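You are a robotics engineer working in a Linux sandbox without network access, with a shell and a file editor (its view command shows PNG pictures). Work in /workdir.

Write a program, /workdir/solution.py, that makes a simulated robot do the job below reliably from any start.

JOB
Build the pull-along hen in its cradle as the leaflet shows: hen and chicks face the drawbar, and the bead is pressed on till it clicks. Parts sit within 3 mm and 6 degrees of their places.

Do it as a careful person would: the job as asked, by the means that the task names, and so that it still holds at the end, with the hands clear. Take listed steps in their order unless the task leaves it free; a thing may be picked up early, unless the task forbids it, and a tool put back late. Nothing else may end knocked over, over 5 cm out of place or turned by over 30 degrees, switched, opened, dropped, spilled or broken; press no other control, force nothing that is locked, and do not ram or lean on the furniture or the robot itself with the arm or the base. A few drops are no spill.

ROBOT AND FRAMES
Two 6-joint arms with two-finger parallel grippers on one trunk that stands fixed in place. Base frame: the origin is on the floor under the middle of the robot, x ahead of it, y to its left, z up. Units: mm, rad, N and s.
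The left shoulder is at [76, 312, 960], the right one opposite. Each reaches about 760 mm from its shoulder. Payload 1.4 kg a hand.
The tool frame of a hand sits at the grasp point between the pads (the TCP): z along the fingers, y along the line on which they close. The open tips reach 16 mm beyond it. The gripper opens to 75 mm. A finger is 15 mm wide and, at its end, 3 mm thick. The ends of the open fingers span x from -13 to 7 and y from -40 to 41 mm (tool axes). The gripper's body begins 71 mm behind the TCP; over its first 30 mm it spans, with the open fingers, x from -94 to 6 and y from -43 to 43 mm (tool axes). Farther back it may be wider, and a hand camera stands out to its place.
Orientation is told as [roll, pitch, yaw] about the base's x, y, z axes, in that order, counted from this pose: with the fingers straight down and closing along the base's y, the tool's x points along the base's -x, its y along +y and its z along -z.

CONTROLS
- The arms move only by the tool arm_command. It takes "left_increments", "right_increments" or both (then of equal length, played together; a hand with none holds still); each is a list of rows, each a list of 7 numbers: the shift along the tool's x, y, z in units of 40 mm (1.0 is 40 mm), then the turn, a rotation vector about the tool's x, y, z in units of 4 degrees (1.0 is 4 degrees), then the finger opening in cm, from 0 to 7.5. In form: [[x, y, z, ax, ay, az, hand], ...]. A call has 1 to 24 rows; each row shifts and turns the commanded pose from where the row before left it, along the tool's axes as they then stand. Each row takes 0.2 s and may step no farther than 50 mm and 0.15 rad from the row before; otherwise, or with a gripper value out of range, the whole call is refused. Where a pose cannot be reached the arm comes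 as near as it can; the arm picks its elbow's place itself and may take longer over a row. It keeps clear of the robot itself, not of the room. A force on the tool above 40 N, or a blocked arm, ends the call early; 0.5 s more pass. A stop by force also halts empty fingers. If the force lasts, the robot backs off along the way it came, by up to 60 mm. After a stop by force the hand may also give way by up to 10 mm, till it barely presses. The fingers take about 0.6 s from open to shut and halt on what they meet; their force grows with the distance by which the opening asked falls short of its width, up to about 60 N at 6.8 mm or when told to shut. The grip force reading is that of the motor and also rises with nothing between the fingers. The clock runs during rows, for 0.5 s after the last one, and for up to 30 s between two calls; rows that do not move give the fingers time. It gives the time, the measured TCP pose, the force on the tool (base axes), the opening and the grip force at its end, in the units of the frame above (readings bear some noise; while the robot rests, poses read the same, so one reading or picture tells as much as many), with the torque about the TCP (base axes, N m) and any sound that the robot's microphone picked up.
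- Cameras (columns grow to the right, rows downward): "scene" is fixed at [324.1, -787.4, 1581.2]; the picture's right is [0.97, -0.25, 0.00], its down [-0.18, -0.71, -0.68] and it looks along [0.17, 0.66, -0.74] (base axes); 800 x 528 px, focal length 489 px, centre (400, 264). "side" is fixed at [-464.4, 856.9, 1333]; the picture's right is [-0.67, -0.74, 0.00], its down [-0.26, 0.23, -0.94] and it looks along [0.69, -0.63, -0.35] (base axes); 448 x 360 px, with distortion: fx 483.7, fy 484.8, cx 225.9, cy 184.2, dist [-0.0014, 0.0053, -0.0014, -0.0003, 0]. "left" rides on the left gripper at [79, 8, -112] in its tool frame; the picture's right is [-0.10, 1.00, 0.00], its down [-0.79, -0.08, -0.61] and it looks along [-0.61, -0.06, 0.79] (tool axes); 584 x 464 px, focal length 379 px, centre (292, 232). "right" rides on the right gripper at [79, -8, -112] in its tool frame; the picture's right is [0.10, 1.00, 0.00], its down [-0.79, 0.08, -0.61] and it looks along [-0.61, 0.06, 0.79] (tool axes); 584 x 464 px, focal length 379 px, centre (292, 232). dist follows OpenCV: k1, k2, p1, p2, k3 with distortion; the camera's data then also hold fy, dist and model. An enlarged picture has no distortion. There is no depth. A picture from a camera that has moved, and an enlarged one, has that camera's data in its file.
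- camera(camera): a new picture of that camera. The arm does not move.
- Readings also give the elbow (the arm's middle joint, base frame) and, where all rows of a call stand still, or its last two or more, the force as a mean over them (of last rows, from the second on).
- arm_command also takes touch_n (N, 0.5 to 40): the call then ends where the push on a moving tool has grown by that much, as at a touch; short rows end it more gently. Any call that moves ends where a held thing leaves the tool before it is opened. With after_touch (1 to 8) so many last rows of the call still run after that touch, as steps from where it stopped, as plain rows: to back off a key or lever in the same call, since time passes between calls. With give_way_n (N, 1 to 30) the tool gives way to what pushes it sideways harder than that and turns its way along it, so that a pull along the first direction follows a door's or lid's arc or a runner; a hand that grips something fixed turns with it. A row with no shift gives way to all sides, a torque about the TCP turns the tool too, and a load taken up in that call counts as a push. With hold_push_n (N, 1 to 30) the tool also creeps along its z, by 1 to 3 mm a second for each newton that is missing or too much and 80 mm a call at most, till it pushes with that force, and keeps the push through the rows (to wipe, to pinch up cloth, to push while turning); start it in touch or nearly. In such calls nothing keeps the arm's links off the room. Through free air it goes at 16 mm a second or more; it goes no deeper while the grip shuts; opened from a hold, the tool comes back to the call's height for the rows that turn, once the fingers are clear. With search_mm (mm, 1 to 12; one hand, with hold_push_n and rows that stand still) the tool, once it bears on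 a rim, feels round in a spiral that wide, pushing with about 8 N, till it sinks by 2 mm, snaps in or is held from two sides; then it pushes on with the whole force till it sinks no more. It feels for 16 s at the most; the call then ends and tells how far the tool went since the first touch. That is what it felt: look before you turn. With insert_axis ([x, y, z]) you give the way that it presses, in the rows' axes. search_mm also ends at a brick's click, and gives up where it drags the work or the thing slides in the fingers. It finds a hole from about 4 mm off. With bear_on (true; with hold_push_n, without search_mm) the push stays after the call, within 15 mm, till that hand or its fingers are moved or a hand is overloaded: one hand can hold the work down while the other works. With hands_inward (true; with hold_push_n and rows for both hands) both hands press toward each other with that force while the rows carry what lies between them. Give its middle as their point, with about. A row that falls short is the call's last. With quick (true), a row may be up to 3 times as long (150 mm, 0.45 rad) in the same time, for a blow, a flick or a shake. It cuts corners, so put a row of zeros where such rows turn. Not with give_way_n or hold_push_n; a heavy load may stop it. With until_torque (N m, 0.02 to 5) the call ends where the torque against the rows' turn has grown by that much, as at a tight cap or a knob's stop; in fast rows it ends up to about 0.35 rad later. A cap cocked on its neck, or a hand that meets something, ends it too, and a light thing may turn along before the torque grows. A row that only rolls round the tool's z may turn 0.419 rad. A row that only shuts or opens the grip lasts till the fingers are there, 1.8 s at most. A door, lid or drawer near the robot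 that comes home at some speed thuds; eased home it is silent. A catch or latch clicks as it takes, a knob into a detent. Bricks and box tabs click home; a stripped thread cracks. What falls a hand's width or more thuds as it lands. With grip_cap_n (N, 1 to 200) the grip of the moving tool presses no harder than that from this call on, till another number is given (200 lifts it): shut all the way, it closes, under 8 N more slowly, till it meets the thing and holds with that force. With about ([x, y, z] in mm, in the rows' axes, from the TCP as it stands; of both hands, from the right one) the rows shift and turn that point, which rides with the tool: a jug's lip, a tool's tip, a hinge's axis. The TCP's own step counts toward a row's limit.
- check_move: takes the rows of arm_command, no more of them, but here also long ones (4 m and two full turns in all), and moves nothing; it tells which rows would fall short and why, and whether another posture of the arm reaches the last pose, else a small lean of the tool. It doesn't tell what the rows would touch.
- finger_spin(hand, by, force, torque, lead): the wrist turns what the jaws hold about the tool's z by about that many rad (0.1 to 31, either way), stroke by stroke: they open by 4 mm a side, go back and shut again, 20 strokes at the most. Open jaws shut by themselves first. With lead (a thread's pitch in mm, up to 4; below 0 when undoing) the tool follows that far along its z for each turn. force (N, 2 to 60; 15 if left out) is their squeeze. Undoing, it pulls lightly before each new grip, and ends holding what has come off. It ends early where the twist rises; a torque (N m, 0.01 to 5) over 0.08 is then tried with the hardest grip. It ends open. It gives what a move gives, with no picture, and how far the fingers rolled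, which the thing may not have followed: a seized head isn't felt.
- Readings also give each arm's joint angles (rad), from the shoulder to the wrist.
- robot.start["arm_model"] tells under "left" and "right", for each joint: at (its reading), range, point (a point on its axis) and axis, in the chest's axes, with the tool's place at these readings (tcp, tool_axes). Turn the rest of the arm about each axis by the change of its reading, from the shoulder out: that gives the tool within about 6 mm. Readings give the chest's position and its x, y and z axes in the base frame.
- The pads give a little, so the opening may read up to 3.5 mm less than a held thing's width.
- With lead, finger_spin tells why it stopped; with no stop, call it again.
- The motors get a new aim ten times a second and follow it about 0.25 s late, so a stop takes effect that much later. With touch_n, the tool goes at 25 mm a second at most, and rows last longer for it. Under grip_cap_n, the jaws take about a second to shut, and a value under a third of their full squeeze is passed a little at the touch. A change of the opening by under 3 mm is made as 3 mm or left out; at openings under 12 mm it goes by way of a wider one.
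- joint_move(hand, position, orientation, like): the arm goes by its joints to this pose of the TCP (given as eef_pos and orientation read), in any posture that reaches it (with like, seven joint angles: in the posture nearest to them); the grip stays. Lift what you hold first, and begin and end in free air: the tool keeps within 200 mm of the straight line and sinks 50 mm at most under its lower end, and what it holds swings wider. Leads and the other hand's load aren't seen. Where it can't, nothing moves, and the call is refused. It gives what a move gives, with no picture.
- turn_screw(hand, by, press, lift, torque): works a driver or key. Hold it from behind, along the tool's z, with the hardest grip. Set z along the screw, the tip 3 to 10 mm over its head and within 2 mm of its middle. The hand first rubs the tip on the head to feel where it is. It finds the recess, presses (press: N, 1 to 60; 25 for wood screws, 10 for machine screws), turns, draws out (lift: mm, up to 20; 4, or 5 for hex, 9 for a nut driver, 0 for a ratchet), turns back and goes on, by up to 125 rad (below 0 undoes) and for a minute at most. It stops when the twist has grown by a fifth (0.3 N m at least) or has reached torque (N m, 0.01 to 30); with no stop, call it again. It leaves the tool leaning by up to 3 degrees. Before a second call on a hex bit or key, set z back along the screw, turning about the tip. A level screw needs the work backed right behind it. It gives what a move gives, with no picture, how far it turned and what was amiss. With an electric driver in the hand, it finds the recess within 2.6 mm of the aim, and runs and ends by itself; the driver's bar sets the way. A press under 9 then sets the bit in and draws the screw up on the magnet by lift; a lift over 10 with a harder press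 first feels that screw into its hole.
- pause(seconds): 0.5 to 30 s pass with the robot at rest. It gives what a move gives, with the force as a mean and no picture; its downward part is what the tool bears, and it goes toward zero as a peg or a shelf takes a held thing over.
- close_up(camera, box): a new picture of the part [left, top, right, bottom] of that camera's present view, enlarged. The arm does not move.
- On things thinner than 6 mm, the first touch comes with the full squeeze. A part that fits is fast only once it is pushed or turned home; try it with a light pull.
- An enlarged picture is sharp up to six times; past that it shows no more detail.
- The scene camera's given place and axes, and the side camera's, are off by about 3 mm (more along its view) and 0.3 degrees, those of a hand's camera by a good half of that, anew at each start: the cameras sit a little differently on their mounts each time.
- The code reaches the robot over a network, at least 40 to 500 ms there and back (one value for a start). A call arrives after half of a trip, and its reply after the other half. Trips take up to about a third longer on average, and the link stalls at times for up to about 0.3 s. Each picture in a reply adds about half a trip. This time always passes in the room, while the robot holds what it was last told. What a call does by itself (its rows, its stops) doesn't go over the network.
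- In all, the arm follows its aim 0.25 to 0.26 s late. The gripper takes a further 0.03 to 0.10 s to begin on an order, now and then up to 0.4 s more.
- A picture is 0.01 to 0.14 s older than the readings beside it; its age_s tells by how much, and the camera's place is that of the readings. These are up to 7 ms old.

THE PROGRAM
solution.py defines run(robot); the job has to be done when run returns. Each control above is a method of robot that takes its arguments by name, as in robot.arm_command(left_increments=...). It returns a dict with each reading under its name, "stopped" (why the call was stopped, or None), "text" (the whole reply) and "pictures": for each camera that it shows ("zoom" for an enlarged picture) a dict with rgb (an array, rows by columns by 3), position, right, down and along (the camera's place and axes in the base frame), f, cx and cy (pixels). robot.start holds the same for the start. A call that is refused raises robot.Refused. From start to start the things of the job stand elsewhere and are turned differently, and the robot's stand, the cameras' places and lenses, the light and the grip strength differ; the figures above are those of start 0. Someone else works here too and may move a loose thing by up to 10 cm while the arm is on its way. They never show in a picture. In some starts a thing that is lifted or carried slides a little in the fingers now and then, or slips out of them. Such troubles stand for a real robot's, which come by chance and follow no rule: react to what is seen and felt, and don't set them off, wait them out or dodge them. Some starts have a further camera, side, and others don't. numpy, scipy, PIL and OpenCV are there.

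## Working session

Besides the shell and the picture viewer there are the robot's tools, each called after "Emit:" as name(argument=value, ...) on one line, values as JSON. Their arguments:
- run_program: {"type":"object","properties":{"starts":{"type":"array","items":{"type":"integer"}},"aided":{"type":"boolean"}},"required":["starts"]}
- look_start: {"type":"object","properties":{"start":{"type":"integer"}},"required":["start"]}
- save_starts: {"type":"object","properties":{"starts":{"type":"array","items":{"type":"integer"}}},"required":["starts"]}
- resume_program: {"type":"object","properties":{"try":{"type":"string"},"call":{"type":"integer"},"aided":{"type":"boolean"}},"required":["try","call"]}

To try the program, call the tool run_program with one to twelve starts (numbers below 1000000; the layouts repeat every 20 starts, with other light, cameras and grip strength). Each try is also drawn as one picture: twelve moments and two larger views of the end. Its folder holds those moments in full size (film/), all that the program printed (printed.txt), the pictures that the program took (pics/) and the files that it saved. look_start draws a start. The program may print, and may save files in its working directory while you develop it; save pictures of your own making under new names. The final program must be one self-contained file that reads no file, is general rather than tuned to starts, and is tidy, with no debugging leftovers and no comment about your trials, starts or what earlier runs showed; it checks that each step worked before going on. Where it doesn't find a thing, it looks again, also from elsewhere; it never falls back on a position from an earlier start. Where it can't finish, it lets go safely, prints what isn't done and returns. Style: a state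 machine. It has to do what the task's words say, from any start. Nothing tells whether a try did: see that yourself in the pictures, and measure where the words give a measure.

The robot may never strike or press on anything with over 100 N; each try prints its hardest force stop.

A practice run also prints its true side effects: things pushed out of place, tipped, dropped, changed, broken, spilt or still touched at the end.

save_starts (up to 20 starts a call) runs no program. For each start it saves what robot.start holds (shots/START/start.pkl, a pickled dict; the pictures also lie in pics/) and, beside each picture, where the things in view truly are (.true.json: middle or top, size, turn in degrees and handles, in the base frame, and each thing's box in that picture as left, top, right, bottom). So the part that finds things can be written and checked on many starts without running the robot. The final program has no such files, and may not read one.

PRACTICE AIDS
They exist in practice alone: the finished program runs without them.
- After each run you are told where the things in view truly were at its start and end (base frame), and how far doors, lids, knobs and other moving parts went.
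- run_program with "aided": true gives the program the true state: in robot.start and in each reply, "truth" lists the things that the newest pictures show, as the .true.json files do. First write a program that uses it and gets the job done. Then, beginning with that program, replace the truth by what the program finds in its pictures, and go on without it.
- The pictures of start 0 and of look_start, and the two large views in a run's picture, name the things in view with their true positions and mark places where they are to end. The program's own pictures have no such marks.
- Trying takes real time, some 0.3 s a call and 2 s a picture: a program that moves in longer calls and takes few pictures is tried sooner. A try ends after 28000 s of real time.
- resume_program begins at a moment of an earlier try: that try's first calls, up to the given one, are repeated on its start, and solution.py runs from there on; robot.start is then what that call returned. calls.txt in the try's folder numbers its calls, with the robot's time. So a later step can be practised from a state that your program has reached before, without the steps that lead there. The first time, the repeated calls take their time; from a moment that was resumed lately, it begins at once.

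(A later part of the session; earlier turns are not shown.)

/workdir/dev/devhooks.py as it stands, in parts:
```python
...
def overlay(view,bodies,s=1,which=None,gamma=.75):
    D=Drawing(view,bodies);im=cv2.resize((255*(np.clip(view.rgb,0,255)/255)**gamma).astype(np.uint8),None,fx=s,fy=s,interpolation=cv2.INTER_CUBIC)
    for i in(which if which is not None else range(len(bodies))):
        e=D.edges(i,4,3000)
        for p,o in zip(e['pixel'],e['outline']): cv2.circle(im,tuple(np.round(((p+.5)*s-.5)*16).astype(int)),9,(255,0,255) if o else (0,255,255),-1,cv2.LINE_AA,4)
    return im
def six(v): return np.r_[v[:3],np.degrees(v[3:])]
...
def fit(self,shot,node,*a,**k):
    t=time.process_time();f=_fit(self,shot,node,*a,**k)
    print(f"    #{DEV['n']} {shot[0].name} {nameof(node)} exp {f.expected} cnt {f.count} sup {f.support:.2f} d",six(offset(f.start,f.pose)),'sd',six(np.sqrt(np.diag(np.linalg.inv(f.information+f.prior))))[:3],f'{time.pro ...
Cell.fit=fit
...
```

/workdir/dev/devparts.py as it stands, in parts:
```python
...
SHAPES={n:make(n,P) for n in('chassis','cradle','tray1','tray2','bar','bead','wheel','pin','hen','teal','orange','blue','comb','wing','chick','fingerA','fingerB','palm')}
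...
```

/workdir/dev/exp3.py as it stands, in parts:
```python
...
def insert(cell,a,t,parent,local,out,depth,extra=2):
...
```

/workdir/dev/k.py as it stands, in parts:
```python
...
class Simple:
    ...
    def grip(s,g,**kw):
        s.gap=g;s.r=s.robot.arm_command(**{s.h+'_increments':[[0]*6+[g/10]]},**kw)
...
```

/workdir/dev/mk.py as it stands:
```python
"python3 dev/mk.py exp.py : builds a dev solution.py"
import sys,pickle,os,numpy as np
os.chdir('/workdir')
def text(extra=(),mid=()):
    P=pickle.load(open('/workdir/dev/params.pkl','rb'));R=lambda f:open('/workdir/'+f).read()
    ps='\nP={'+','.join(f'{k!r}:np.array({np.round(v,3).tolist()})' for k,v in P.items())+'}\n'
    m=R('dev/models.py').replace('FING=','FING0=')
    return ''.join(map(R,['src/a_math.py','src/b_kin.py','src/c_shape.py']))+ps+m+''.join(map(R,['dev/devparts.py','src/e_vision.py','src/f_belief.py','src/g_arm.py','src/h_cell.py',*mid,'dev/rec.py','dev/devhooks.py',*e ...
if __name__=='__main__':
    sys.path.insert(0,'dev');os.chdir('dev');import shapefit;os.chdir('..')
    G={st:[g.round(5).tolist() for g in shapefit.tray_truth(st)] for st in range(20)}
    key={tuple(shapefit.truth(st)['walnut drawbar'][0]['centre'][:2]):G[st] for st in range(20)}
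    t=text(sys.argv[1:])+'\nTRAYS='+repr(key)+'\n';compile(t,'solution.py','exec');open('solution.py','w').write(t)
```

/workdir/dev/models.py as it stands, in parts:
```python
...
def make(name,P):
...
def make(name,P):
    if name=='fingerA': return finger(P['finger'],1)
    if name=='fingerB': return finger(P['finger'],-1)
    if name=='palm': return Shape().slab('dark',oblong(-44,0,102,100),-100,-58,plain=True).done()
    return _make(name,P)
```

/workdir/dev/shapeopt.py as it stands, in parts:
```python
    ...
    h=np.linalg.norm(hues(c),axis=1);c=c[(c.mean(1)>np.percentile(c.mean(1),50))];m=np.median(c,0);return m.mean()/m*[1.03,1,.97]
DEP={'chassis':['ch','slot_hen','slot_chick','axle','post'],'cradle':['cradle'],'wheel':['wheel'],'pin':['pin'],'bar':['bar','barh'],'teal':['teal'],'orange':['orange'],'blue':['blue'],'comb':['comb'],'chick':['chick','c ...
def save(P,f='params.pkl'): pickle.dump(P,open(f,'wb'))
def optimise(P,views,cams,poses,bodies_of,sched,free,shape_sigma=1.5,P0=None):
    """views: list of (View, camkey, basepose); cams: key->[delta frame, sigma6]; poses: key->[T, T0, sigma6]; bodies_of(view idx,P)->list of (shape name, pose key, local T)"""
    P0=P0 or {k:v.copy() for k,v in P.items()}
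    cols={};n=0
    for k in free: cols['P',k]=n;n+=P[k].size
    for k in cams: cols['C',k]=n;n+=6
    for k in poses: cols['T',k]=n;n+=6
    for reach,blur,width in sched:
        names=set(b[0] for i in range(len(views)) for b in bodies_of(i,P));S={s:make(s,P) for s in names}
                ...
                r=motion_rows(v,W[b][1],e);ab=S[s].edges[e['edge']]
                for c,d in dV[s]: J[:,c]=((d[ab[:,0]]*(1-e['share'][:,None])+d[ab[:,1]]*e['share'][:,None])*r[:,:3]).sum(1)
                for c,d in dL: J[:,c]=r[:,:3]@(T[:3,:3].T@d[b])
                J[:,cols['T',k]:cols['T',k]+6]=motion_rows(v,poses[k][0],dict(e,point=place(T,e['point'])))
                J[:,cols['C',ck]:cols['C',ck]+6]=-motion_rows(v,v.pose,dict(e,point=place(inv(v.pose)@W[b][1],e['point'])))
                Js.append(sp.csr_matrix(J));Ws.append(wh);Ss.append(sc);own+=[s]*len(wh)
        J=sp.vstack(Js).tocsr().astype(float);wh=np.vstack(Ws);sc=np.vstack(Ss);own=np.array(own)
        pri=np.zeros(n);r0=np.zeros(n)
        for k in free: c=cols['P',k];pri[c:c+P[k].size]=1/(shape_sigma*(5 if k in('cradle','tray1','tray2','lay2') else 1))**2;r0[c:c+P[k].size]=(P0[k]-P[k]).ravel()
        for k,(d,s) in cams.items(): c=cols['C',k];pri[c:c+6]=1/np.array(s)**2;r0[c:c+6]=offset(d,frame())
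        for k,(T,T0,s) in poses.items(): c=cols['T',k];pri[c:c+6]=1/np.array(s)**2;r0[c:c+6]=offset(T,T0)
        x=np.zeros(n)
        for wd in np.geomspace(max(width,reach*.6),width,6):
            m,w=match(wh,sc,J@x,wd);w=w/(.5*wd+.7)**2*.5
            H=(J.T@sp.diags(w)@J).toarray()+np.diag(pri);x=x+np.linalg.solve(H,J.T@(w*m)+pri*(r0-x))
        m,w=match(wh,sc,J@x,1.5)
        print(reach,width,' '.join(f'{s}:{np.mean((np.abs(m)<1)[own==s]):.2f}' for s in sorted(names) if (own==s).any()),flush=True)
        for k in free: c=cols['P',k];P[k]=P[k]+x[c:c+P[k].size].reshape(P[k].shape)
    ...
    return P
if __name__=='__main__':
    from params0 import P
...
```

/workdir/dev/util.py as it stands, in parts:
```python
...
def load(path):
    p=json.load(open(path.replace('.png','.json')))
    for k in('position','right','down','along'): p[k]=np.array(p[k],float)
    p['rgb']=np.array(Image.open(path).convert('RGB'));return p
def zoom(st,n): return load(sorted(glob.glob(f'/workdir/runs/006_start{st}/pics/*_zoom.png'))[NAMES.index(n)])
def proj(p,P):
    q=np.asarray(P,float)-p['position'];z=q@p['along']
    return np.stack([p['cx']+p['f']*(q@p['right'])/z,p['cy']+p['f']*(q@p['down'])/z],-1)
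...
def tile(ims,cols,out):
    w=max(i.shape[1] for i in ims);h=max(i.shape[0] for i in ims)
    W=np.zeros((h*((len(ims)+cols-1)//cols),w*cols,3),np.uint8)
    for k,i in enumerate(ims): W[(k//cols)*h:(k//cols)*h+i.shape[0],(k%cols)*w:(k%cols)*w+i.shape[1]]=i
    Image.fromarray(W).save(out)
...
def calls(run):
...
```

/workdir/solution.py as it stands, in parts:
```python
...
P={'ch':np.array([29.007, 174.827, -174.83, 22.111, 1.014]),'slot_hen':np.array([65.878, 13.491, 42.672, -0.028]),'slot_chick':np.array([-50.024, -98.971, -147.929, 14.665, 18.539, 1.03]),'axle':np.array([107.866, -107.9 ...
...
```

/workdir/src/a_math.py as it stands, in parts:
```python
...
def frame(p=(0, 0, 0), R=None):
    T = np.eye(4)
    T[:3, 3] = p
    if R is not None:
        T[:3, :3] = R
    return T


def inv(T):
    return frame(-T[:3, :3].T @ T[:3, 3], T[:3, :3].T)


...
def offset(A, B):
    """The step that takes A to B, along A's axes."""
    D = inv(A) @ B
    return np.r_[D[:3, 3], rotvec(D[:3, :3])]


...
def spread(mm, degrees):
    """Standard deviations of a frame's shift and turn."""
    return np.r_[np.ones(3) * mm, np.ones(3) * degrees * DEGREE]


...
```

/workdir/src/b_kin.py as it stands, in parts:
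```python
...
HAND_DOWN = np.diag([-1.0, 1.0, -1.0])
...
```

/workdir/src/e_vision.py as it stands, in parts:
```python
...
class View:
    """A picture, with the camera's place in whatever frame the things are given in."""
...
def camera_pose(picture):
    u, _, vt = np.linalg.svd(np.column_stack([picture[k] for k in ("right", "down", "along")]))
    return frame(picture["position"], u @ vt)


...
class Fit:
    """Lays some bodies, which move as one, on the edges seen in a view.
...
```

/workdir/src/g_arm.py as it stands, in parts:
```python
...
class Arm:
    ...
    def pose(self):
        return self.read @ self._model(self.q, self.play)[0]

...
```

View /tmp/a.png

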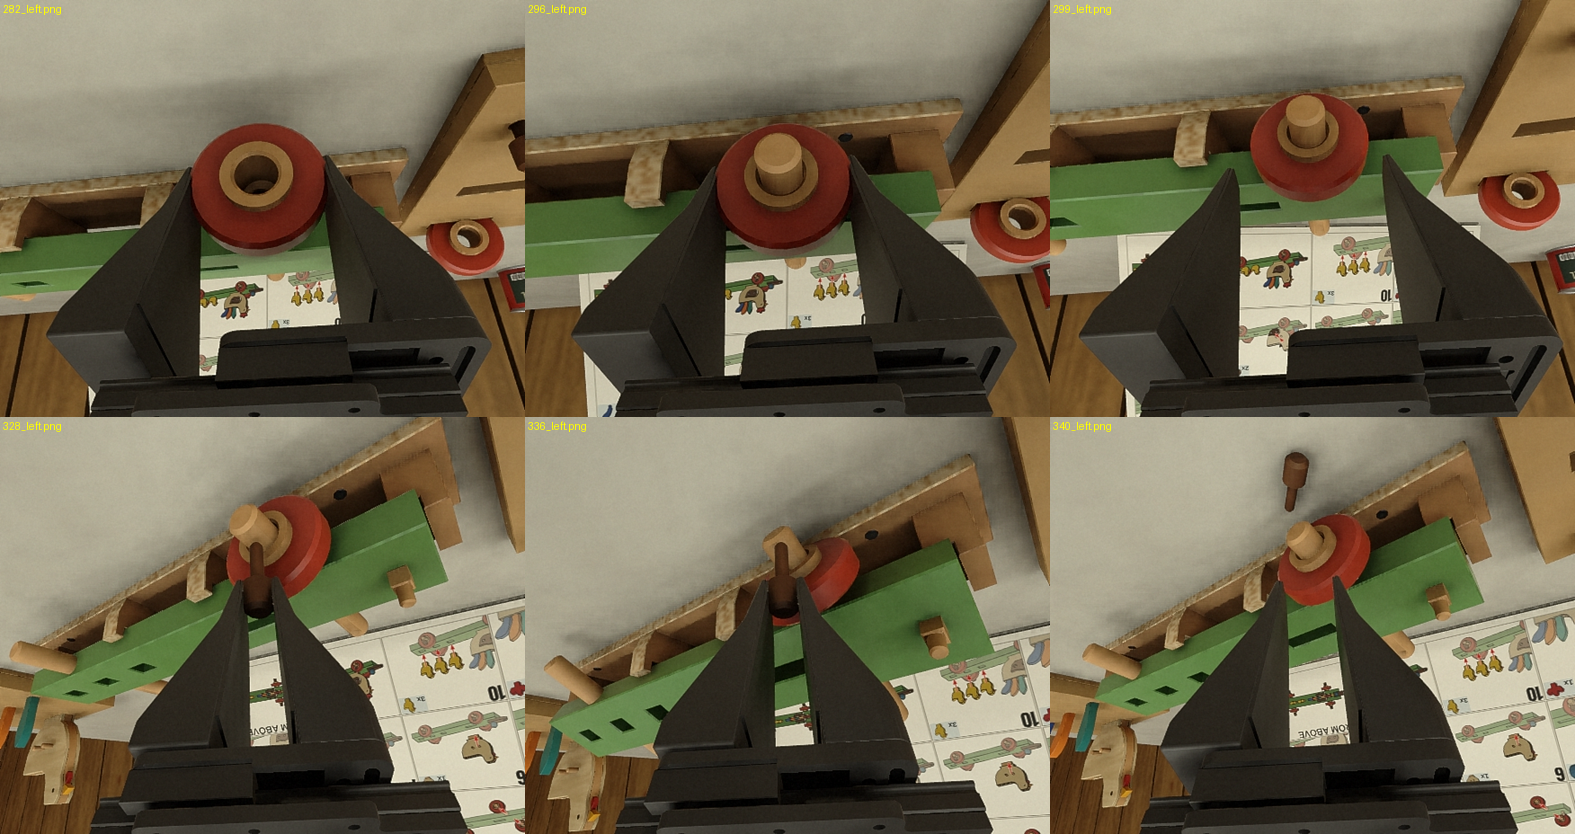

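```bash
cd /workdir/dev && cat > /tmp/t.py <<'E'
import sys;sys.path.insert(0,'/workdir/dev')
from util import *
ims=[]
for st in (2,7,11,15,5,13):
  for x,y in((550+62,8),(550-62,8),(550+62,-208),(550-62,-208)):
    best=None
    for n in('ch0','ch1','ch2','ch3'):
        p=zoom(st,n);u=proj(p,[x,y,790.]);h,w=p['rgb'].shape[:2];m=min(u[0],u[1],w-u[0],h-u[1])
        if best is None or m>best[0]: best=(m,p,u)
    m,p,u=best;r=p['f']*22/np.linalg.norm(p['position']-[x,y,790]);
    M=np.array([[r/110,0,u[0]-r],[0,r/110,u[1]-r]]);ims.append(cv2.warpAffine(p['rgb'],M,(220,220),flags=cv2.INTER_CUBIC|cv2.WARP_INVERSE_MAP))
tile(ims,8,'/tmp/a.png')
E
python3 /tmp/t.py
```

```text
(no output)
```

View /tmp/a.png

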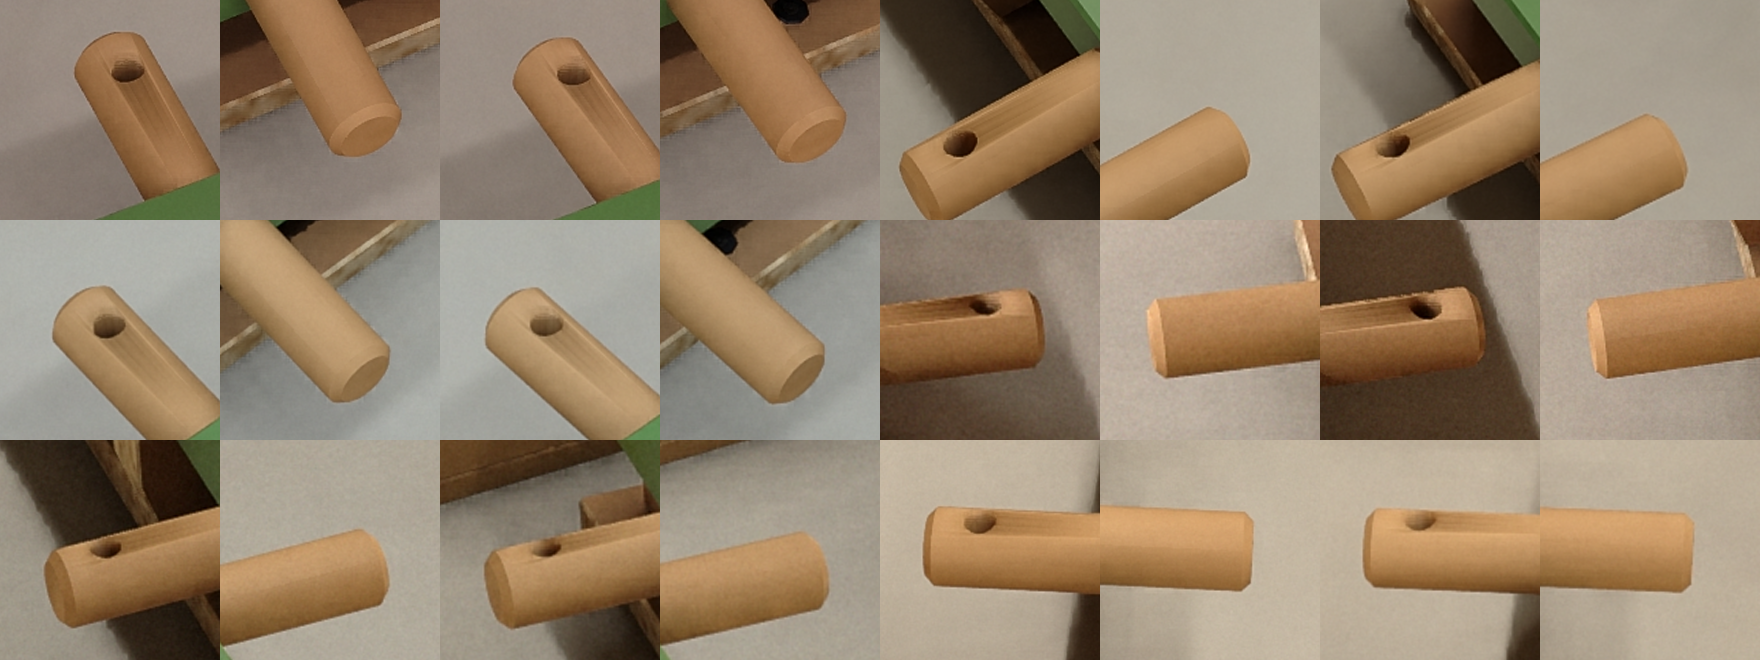

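```bash
cd /workdir
cat > dev/lib.py <<'E'
"offline: loads the dev program's code (without experiment) and gives access to a run's shots"
import sys,os;sys.path.insert(0,'/workdir/dev')
from util import *
import mk
exec(mk.text())
def shots(run):
    "list of dicts: n, cam, view (View with estimated pose), bodies [(owner, shape name, pose)], arms"
    S=pickle.load(open(f'/workdir/runs/{run}/shots.pkl','rb'));F=[c['file'] for c in calls(run) if c['file']];out={}
    for s in S:
        s['file']=F[s['n']-1];out[s['n']]=s
    return out
def view_of(s): return View(load(s['file']),s['pose'],(1,1,1) if s['balance'] is None else s['balance'])
def bodies_of(s): return [(SHAPES[n],T) for o,n,T in s['bodies'] if n]
E
cat > /tmp/t.py <<'E'
import sys;sys.path.insert(0,'/workdir/dev')
from lib import *
S=shots('010_start7');ims=[]
for n in(7,10,13,14,15,16):
    s=S[n];v=view_of(s);B=[(SHAPES[k],T) for o,k,T in s['bodies'] if k in('fingerA','fingerB') and o=='left']
    im=overlay(v,B,gamma=.5);ims.append(cv2.resize(im,(600,int(600*im.shape[0]/im.shape[1]))))
tile(ims,3,'/tmp/a.png')
E
python3 /tmp/t.py
```

```text
(no output)
```

View /tmp/a.png

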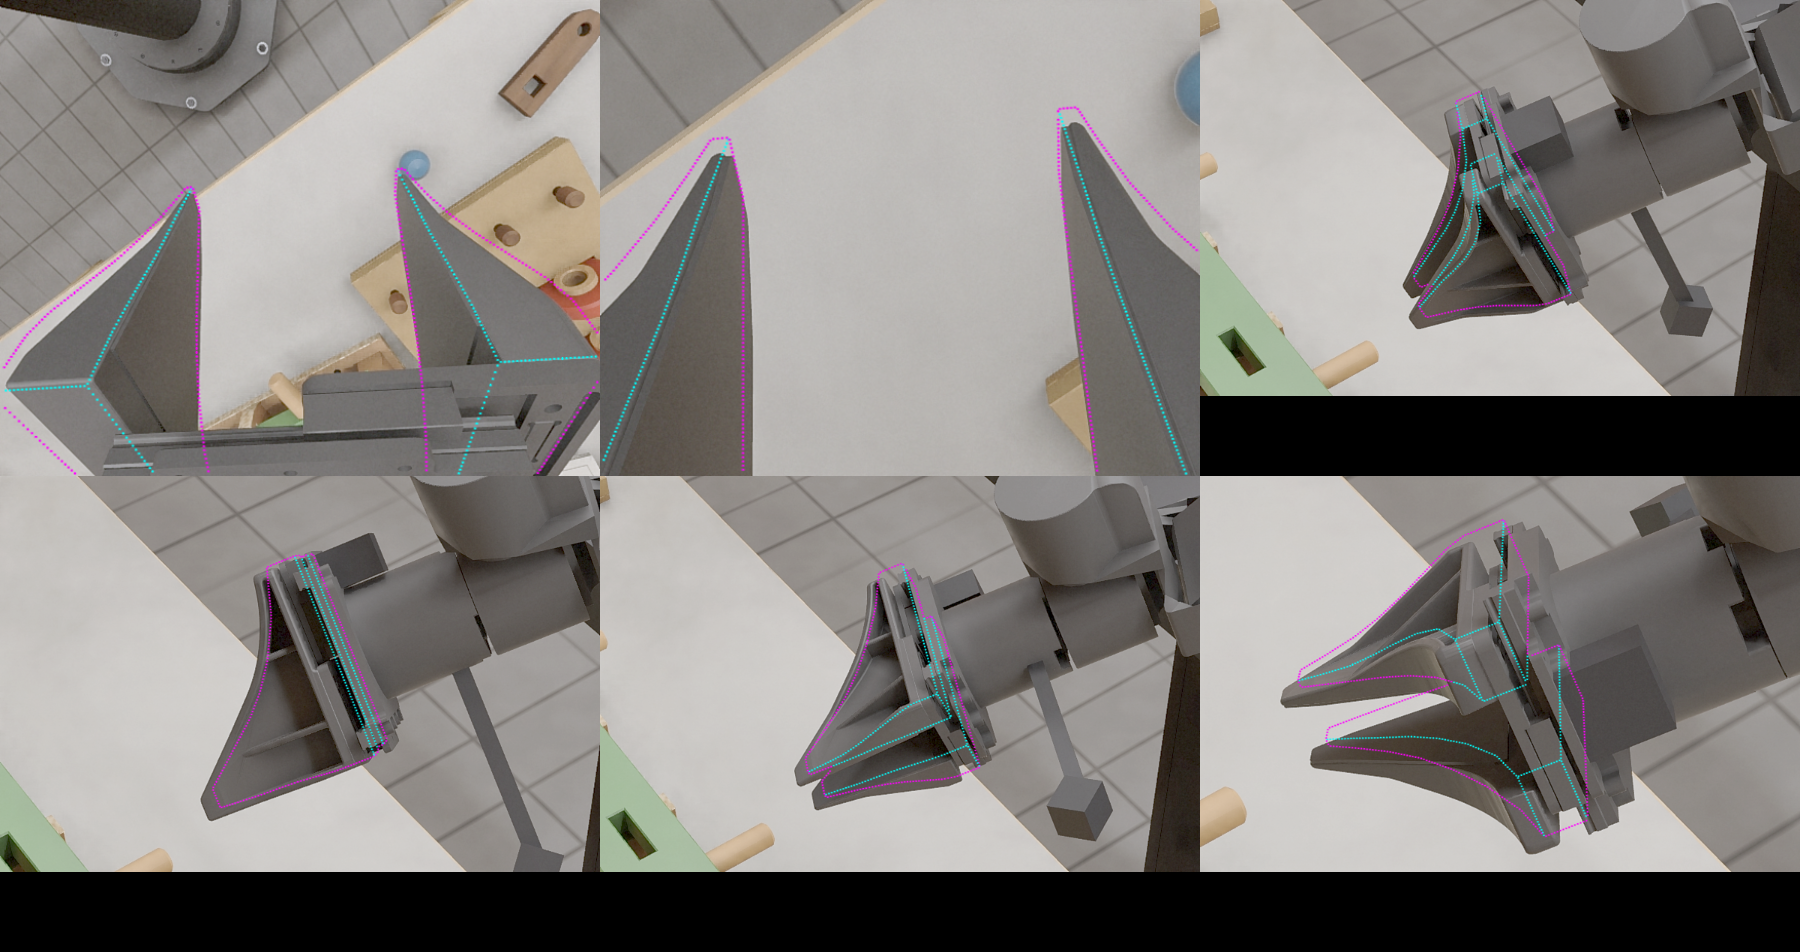

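```bash
cd /workdir/dev && python3 - <<'E'
s=open('shapeopt.py').read()
a=s.index('DEP={');b=s.index("if __name__")
body=s[a:b].replace("'bead':['bead']}","'bead':['bead'],'fingerA':['finger'],'fingerB':['finger']}")
body=body.replace("free,shape_sigma=1.5,P0=None)","free,shape_sigma=1.5,P0=None,sig={})").replace(";r0[c:c+P[k].size]=(P0[k]-P[k]).ravel()",";r0[c:c+P[k].size]=(P0[k]-P[k]).ravel()\n        for k in sig: c=cols['P',k];pri[c:c+P[k].size]=1/np.broadcast_to(sig[k],P[k].shape).ravel()**2")
open('opt.py','w').write("from lib import *\nimport scipy.sparse as sp\n"+body)
E
cat > /tmp/t.py <<'E'
import sys;sys.path.insert(0,'/workdir/dev')
from opt import *
r=np.radians
P['finger']=np.array([[16,-4,6,0,2.5],[11,-8,6.2,.1,3.2],[6,-12,6.5,.3,4],[-5,-21,7,.7,6],[-15,-29,7,1,9],[-25,-39,7,1.5,13],[-35,-52,7.5,2,17.5],[-45,-70,8,2.5,22],[-50,-88,8,3,24]],float)
views=[];cams={};poses={};meta=[]
S=shots('010_start7')
for n,s in S.items():
    if s['tag']=='fingers' or n in(71,79,39,47,31):
        side=s['cam'] if s['cam']!='scene' else ('left' if n<17 or n>70 else 'right');a=s['arms'][side];v=view_of(s)
        if s['cam']=='scene': poses[n]=[a['pose'],a['pose'],[5,5,5,r(1),r(1),r(1)]];cams['s']=[frame(),[3,3,5,r(.3),r(.3),r(.3)]];views.append((v,'s',v.pose.copy()));meta.append((n,a['gap']))
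        else:
            base=inv(a['read'])@camera_pose(load(s['file']));cams[side]=[frame(),[2,2,2,r(.2),r(.2),r(.2)]];views.append((v,side,base));meta.append((0,a['gap']))
poses[0]=[frame(),frame(),[1e-3]*3+[1e-5]*3]
for st in range(20):
    d=pickle.load(open(f'/workdir/shots/{st}/start.pkl','rb'))
    for side in('left','right'):
        T=frame(d[side+'_eef_pos'],Rotation.from_euler('xyz',d[side+'_orientation']).as_matrix()@HAND_DOWN);p=d['pictures'][side]
        cams[st,side]=[frame(),[2,2,2,r(.2),r(.2),r(.2)]];views.append((View(p),(st,side),inv(T)@camera_pose(p)));meta.append((0,d[side+'_finger_gap']))
def bo(i,P): k,g=meta[i];return [('fingerA',k,frame([0,g/2,0])),('fingerB',k,frame([0,-g/2,0])),('palm',k,frame())]
P0={k:v.copy() for k,v in P.items()}
optimise(P,views,cams,poses,bo,[(40,3,10),(25,2,6),(16,2,4)],[],P0=P0)
sg=np.ones((9,5))*2;sg[:,0]=.001;sg[0,0]=.3
optimise(P,views,cams,poses,bo,[(16,1.5,4),(10,1.5,3),(6,1,2),(4,1,1.5),(3,1,1),(3,1,1)],['finger'],P0=P0,sig={'finger':sg})
print(P['finger']);D=np.array([six(offset(frame(),c[0])) for k,c in cams.items() if type(k)==tuple]);print(D.mean(0),D.std(0));print(six(offset(frame(),cams['left'][0])),six(offset(frame(),cams['right'][0])))
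pickle.dump((P['finger'],cams,poses),open('/tmp/fing.pkl','wb'))
Sh={n:make(n,P) for n in('fingerA','fingerB','palm')};ims=[]
for i in(0,3,7,8,9,-1):
    v,ck,base=views[i];v.pose=base@cams[ck][0];im=overlay(v,[(Sh[s],poses[k][0]@T) for s,k,T in bo(i,P)],gamma=.5);ims.append(cv2.resize(im,(600,int(600*im.shape[0]/im.shape[1]))))
tile(ims,3,'/tmp/a.png')
E
time python3 /tmp/t.py
```

```text
40 10 fingerA:0.23 fingerB:0.25
25 6 fingerA:0.32 fingerB:0.33
16 4 fingerA:0.37 fingerB:0.37
16 4 fingerA:0.68 fingerB:0.69
10 3 fingerA:0.77 fingerB:0.78
6 2 fingerA:0.69 fingerB:0.73
4 1.5 fingerA:0.74 fingerB:0.77
3 1 fingerA:0.76 fingerB:0.79
3 1 fingerA:0.76 fingerB:0.80
[[ 15.95  -4.09   6.65   0.09   2.75]
 [ 11.    -8.38   7.09   0.03   3.38]
 [  6.   -13.06   6.67   0.01   4.63]
 [ -5.   -23.69   6.76   0.5    6.4 ]
 [-15.   -31.19   7.4    0.97   8.35]
 [-25.   -39.84   7.03   1.68  13.17]
 [-35.   -52.95   8.77   2.17  15.38]
 [-45.   -70.11   7.63   3.6   20.85]
 [-50.   -88.96   6.28   3.43  24.32]]
[ 0.04 -0.28 -0.02  0.01  0.01  0.01] [0.97 1.07 0.9  0.02 0.03 0.05]
[ 2.14  0.11  3.02 -0.08  0.12 -0.01] [-0.74 -0.69 -2.28 -0.02  0.07 -0.33]
real	0m8.560s
user	0m7.572s
sys	0m0.336s
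```

View /tmp/a.png

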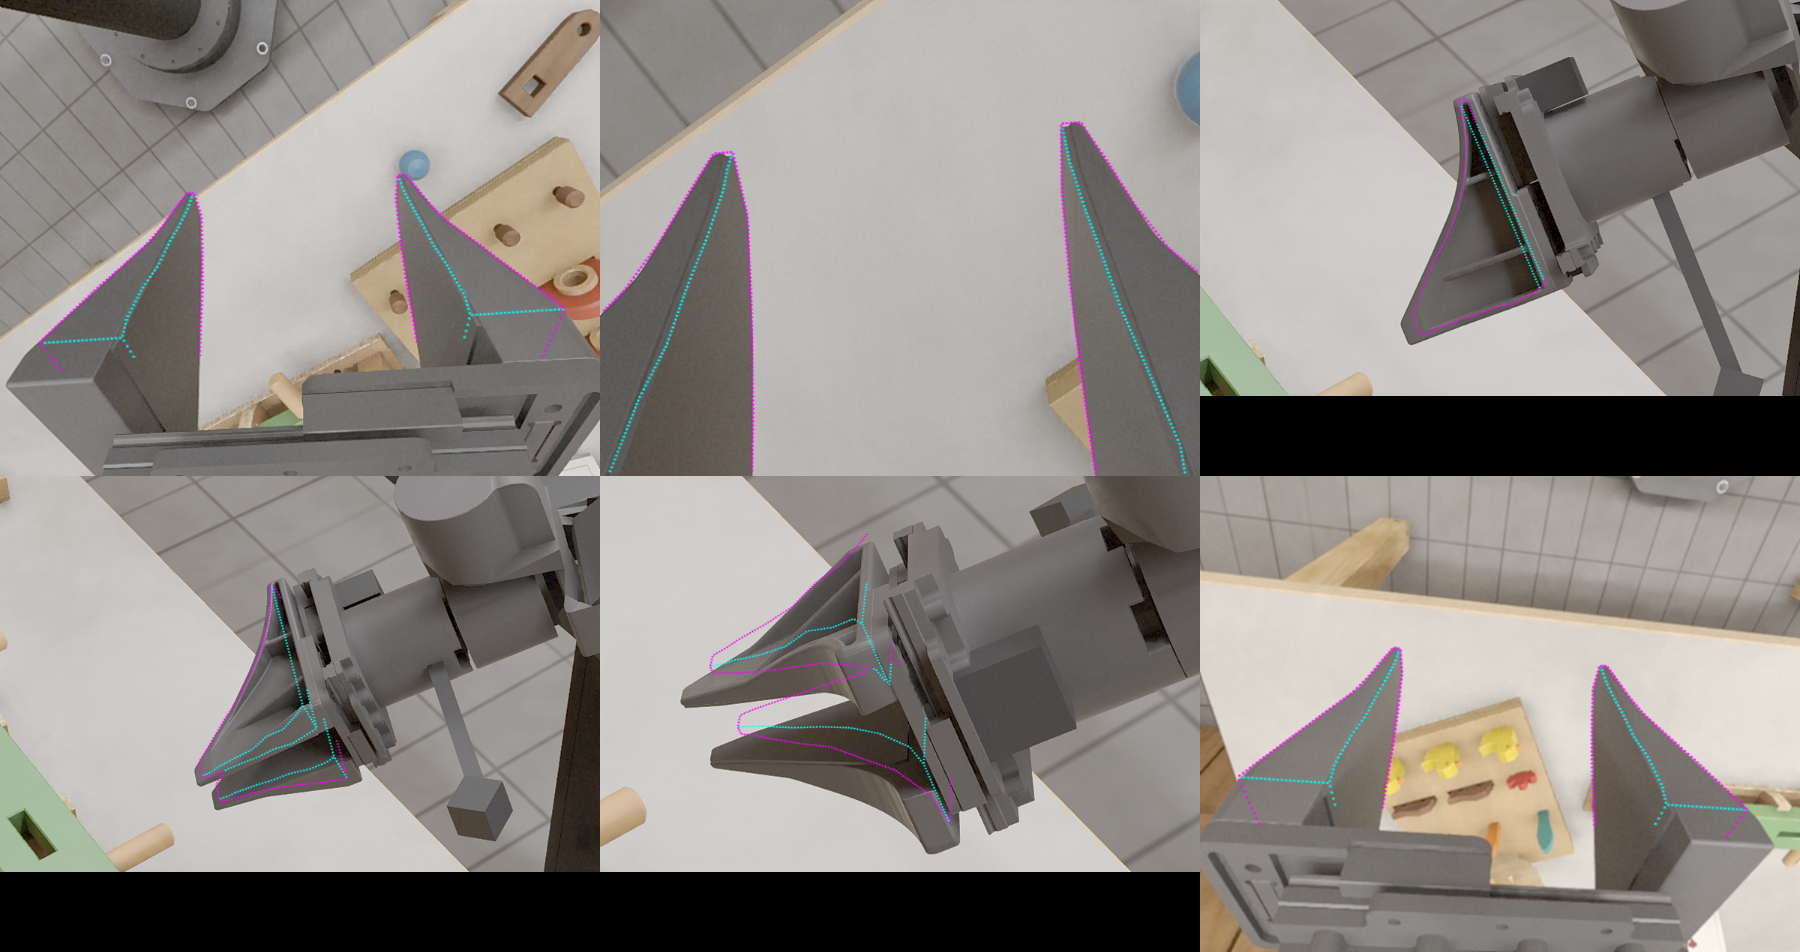

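```bash
cd /workdir/dev && python3 - <<'E'
s=open('/tmp/t.py').read()
s=s.replace("views.append((v,'s',v.pose.copy()))","g=cv2.GaussianBlur(v.rgb.mean(2),(0,0),1);v.rgb=np.clip((g-45)/70,0,1)[...,None]*np.float32([100,100,100])+40;views.append((v,'s',v.pose.copy()))")
s=s.replace("or n in(71,79,39,47,31)","").replace("[(40,3,10),(25,2,6),(16,2,4)]","[(60,4,16),(40,3,10),(25,2,6),(16,2,4)]").replace("[5,5,5,r(1),r(1),r(1)]","[4,4,4,r(.5),r(.5),r(.5)]")
s=s.replace("pickle.dump(","print(six(offset(frame(),cams[7,'left'][0])),six(offset(frame(),cams[7,'right'][0])));pickle.dump(").replace("(0,3,7,8,9,-1)","(6,7,8,9,17,19)")
open('/tmp/t.py','w').write(s)
E
python3 /tmp/t.py | tail -14
```

```text
3 1 fingerA:0.75 fingerB:0.79
3 1 fingerA:0.75 fingerB:0.79
[[ 16.07  -3.91   6.63   0.07   2.76]
 [ 11.    -8.64   6.8    0.06   3.63]
 [  6.   -13.08   6.72  -0.03   4.62]
 [ -5.   -23.23   6.82   0.48   6.32]
 [-15.   -32.15   6.84   1.14   9.05]
 [-25.   -40.95   6.72   1.77  13.55]
 [-35.   -51.62   6.85   3.89  17.57]
 [-45.   -68.04   6.86   2.94  21.77]
 [-50.   -86.66   6.66   3.42  23.74]]
[ 0.05 -0.28 -0.01  0.01  0.01  0.01] [1.03 1.05 0.96 0.02 0.03 0.06]
[ 2.29 -0.    3.31 -0.07  0.07 -0.06] [-0.81 -0.95 -1.99 -0.06  0.1  -0.3 ]
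[ 2.23  0.65  1.24 -0.02  0.05 -0.03] [ 0.16 -1.11 -0.93  0.04  0.   -0.02]
```

View /tmp/a.png

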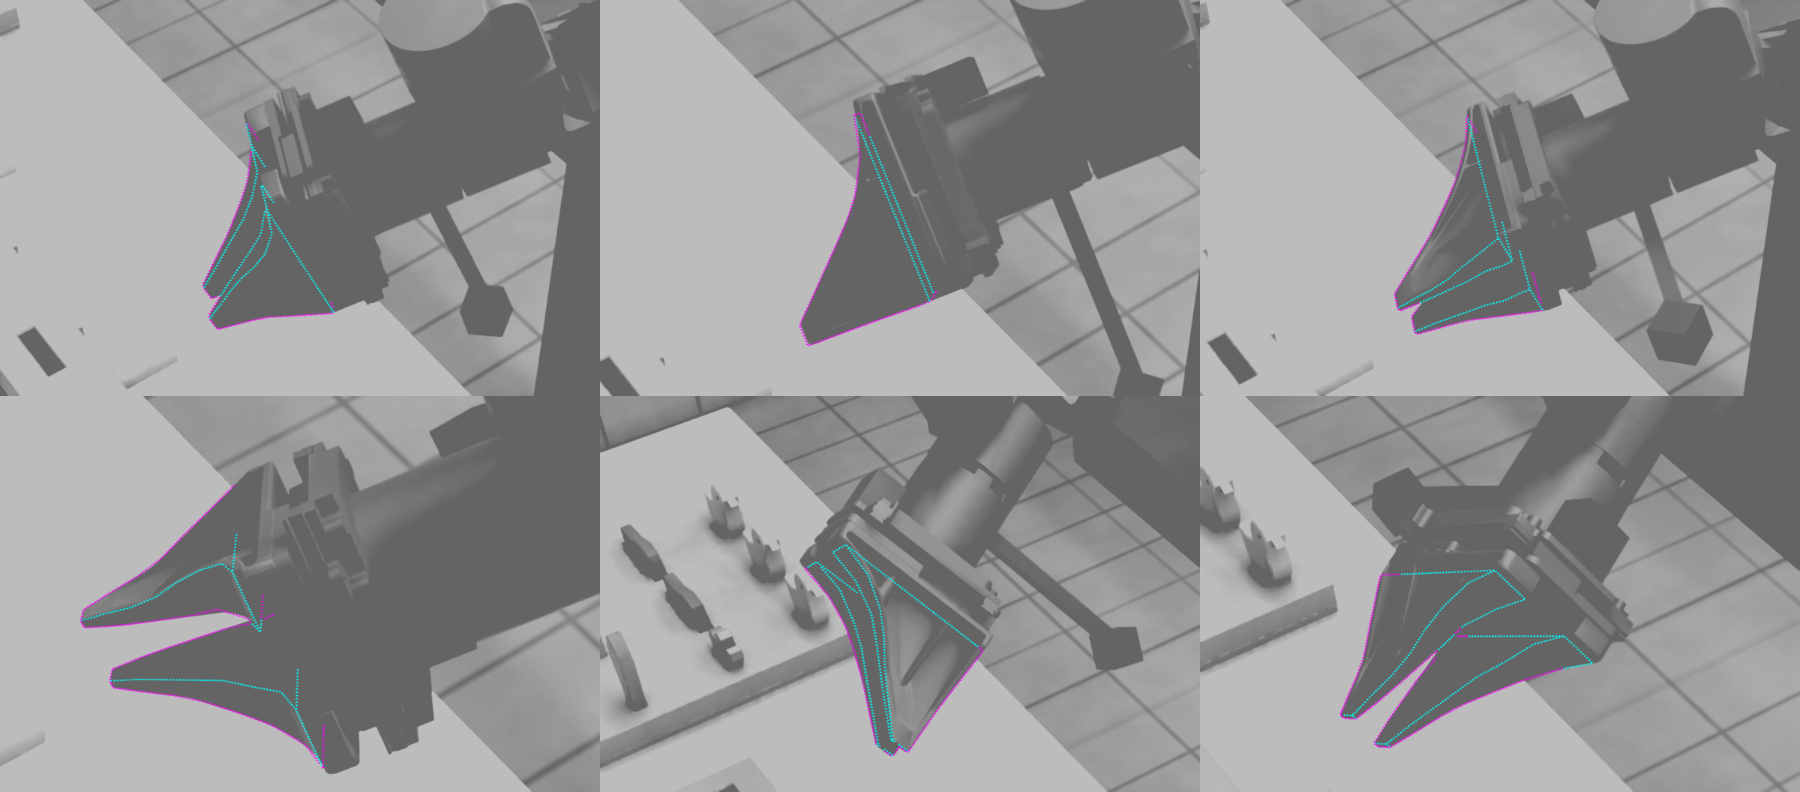

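```bash
cd /workdir/dev && python3 - <<'E'
import pickle,numpy as np
P=pickle.load(open('params.pkl','rb'))
P['finger']=np.array([[16,-3.9,6.7,0,2.8],[11,-8.6,6.7,0,3.6],[6,-13.1,6.7,0,4.6],[-5,-23.2,6.7,.5,6.3],[-15,-32.1,6.7,1.1,9.1],[-25,-41,6.7,1.8,13.5],[-35,-51.6,6.7,2.4,17.6],[-45,-68,6.7,2.9,21.8],[-50,-86.7,6.7,3.3,23.8],[-58,-94,6.7,3.7,27]])
pickle.dump(P,open('params.pkl','wb'))
E
cat > /tmp/t.py <<'E'
import sys;sys.path.insert(0,'/workdir/dev')
from lib import *
S=shots('010_start7');ims=[]
for n,k in((30,'chick'),(38,'comb'),(70,'wheel'),(78,'pin'),(45,'wing'),(82,'pin')):
    s=S[n];v=view_of(s);B=bodies_of(s);names=[b[1] for b in s['bodies'] if b[1]]
    im=overlay(v,B,which=[i for i,x in enumerate(names) if x==k] if n not in(45,82) else [],gamma=.6)
    if n==45: im=cv2.resize(im[90:250,210:410],None,fx=2.9,fy=2.9,interpolation=cv2.INTER_CUBIC)
    if n==82: im=cv2.resize(im[20:180,180:380],None,fx=2.9,fy=2.9,interpolation=cv2.INTER_CUBIC)
    ims.append(im)
tile(ims,3,'/tmp/a.png')
E
python3 /tmp/t.py
```

```text
(no output)
```

View /tmp/a.png

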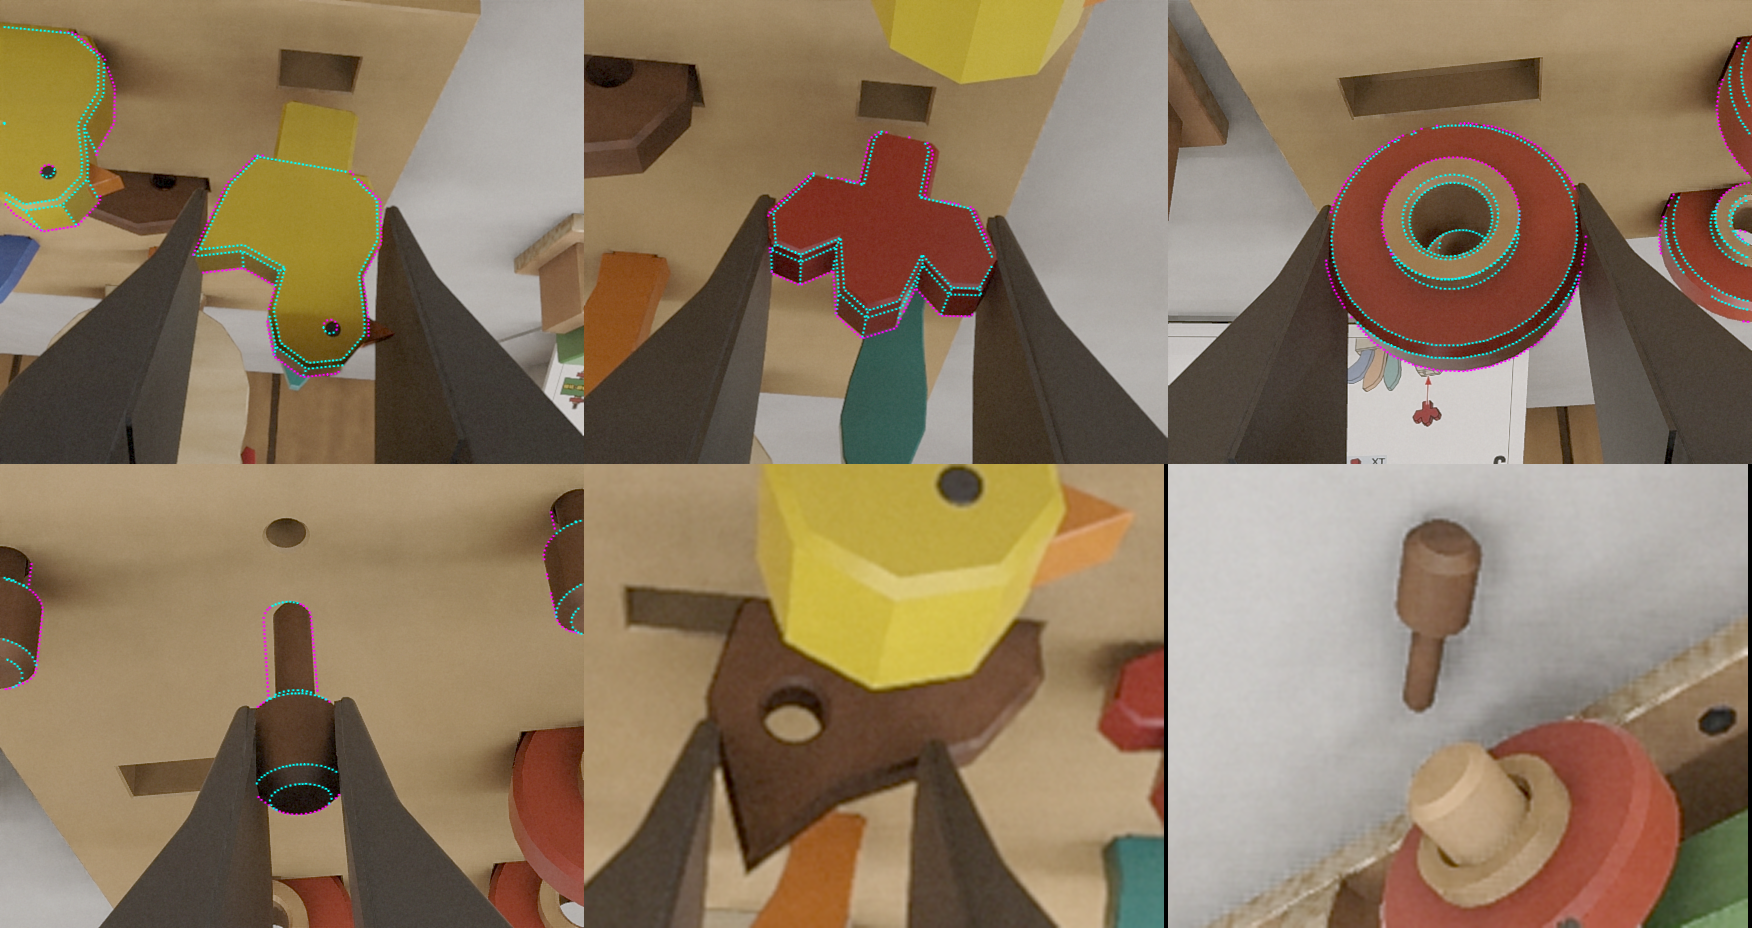

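```bash
cd /workdir/dev && cat > /tmp/t.py <<'E'
import sys;sys.path.insert(0,'/workdir/dev')
from lib import *
S=shots('010_start7');ims=[]
for n in(72,73,74,80,81,82,83):
    s=S[n];v=view_of(s);B=bodies_of(s);names=[b[1] for b in s['bodies'] if b[1]]
    out={}
    for k in('cradle','chassis'):
        i=names.index(k);T=B[i][1]
        for it in range(2):
            f=Fit(v,B,[i],B[i][1],np.diag(spread(3 if n<83 else 6,3 if k=='chassis' else .5)**2));B[i]=(B[i][0],f.pose)
        out[k]=f.pose;print(n,k,f'{f.support:.2f}',six(offset(T,f.pose)))
    i=[j for j,x in enumerate(names) if x=='wheel'][1];f=Fit(v,B,[i],B[i][1],np.diag(spread(2,4)**2));B[i]=(B[i][0],f.pose)
    print('   rel',six(offset(out['cradle'],out['chassis'])),'wheel',f'{f.support:.2f}',six(offset(out['chassis'],f.pose)))
    if n in(73,81,83): ims.append(overlay(v,B,which=[0,1,i],gamma=.7))
tile(ims,3,'/tmp/a.png')
E
python3 /tmp/t.py
```

```text
72 cradle 0.88 [ 4.34  1.6   6.08  0.01 -0.05 -0.02]
72 chassis 0.95 [-0.29 -0.43  0.13 -0.01 -0.05  0.02]
   rel [-4.63 -2.03 -5.94 -0.02  0.    0.04] wheel 0.75 [-87.79 109.44 -11.56   0.15  -0.18  -0.05]
73 cradle 0.82 [ 3.48  2.11  6.35 -0.13  0.1  -0.01]
73 chassis 0.90 [-0.48 -0.28  0.33  0.01 -0.02 -0.38]
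   rel [-3.95 -2.38 -6.03  0.13 -0.12 -0.38] wheel 0.89 [-44.21 107.67 -13.67   0.44  -9.12   1.75]
74 cradle 0.84 [2.54 1.33 6.8  0.04 0.02 0.25]
74 chassis 0.94 [ 0.   -0.26  0.17  0.04 -0.01 -0.24]
   rel [-2.55 -1.58 -6.64 -0.01 -0.03 -0.49] wheel 0.88 [-43.49 107.77 -15.03  -0.86 -10.44   0.7 ]
80 cradle 0.91 [ 5.25 -0.11  3.1  -0.2  -0.13  0.18]
80 chassis 0.95 [ 0.23 -0.2  -0.23 -0.01  0.01 -0.19]
   rel [-5.03 -0.06 -3.32  0.19  0.15 -0.36] wheel 0.98 [-43.91 107.7  -11.93  -0.24  -0.43  -0.4 ]
81 cradle 0.87 [ 4.02  0.03  3.93 -0.21 -0.06  0.08]
81 chassis 0.51 [-2.21 -1.77  3.11 -0.5  -1.53 -0.39]
   rel [-6.23 -1.79 -0.82 -0.29 -1.47 -0.47] wheel 0.49 [-46.1  110.33 -20.65   0.15 -11.98   1.81]
82 cradle 0.99 [-1.05  0.04  1.09 -0.14  0.01  0.12]
82 chassis 0.96 [-0.07 -0.5   4.45 -0.08 -8.51 -0.3 ]
   rel [ 0.99 -0.55  3.36  0.05 -8.52 -0.43] wheel 1.00 [-48.35 107.59 -11.8    0.29  -0.16  -0.59]
83 cradle 0.90 [ 7.69  0.01 -6.35 -0.02 -0.08  0.33]
83 chassis 0.95 [ 8.82  4.53  2.54  0.26 -8.98 -0.28]
   rel [ 1.16  4.51  8.89  0.25 -8.89 -0.61] wheel 1.00 [-49.65 105.93 -13.84  -0.26   0.26  -0.5 ]
```

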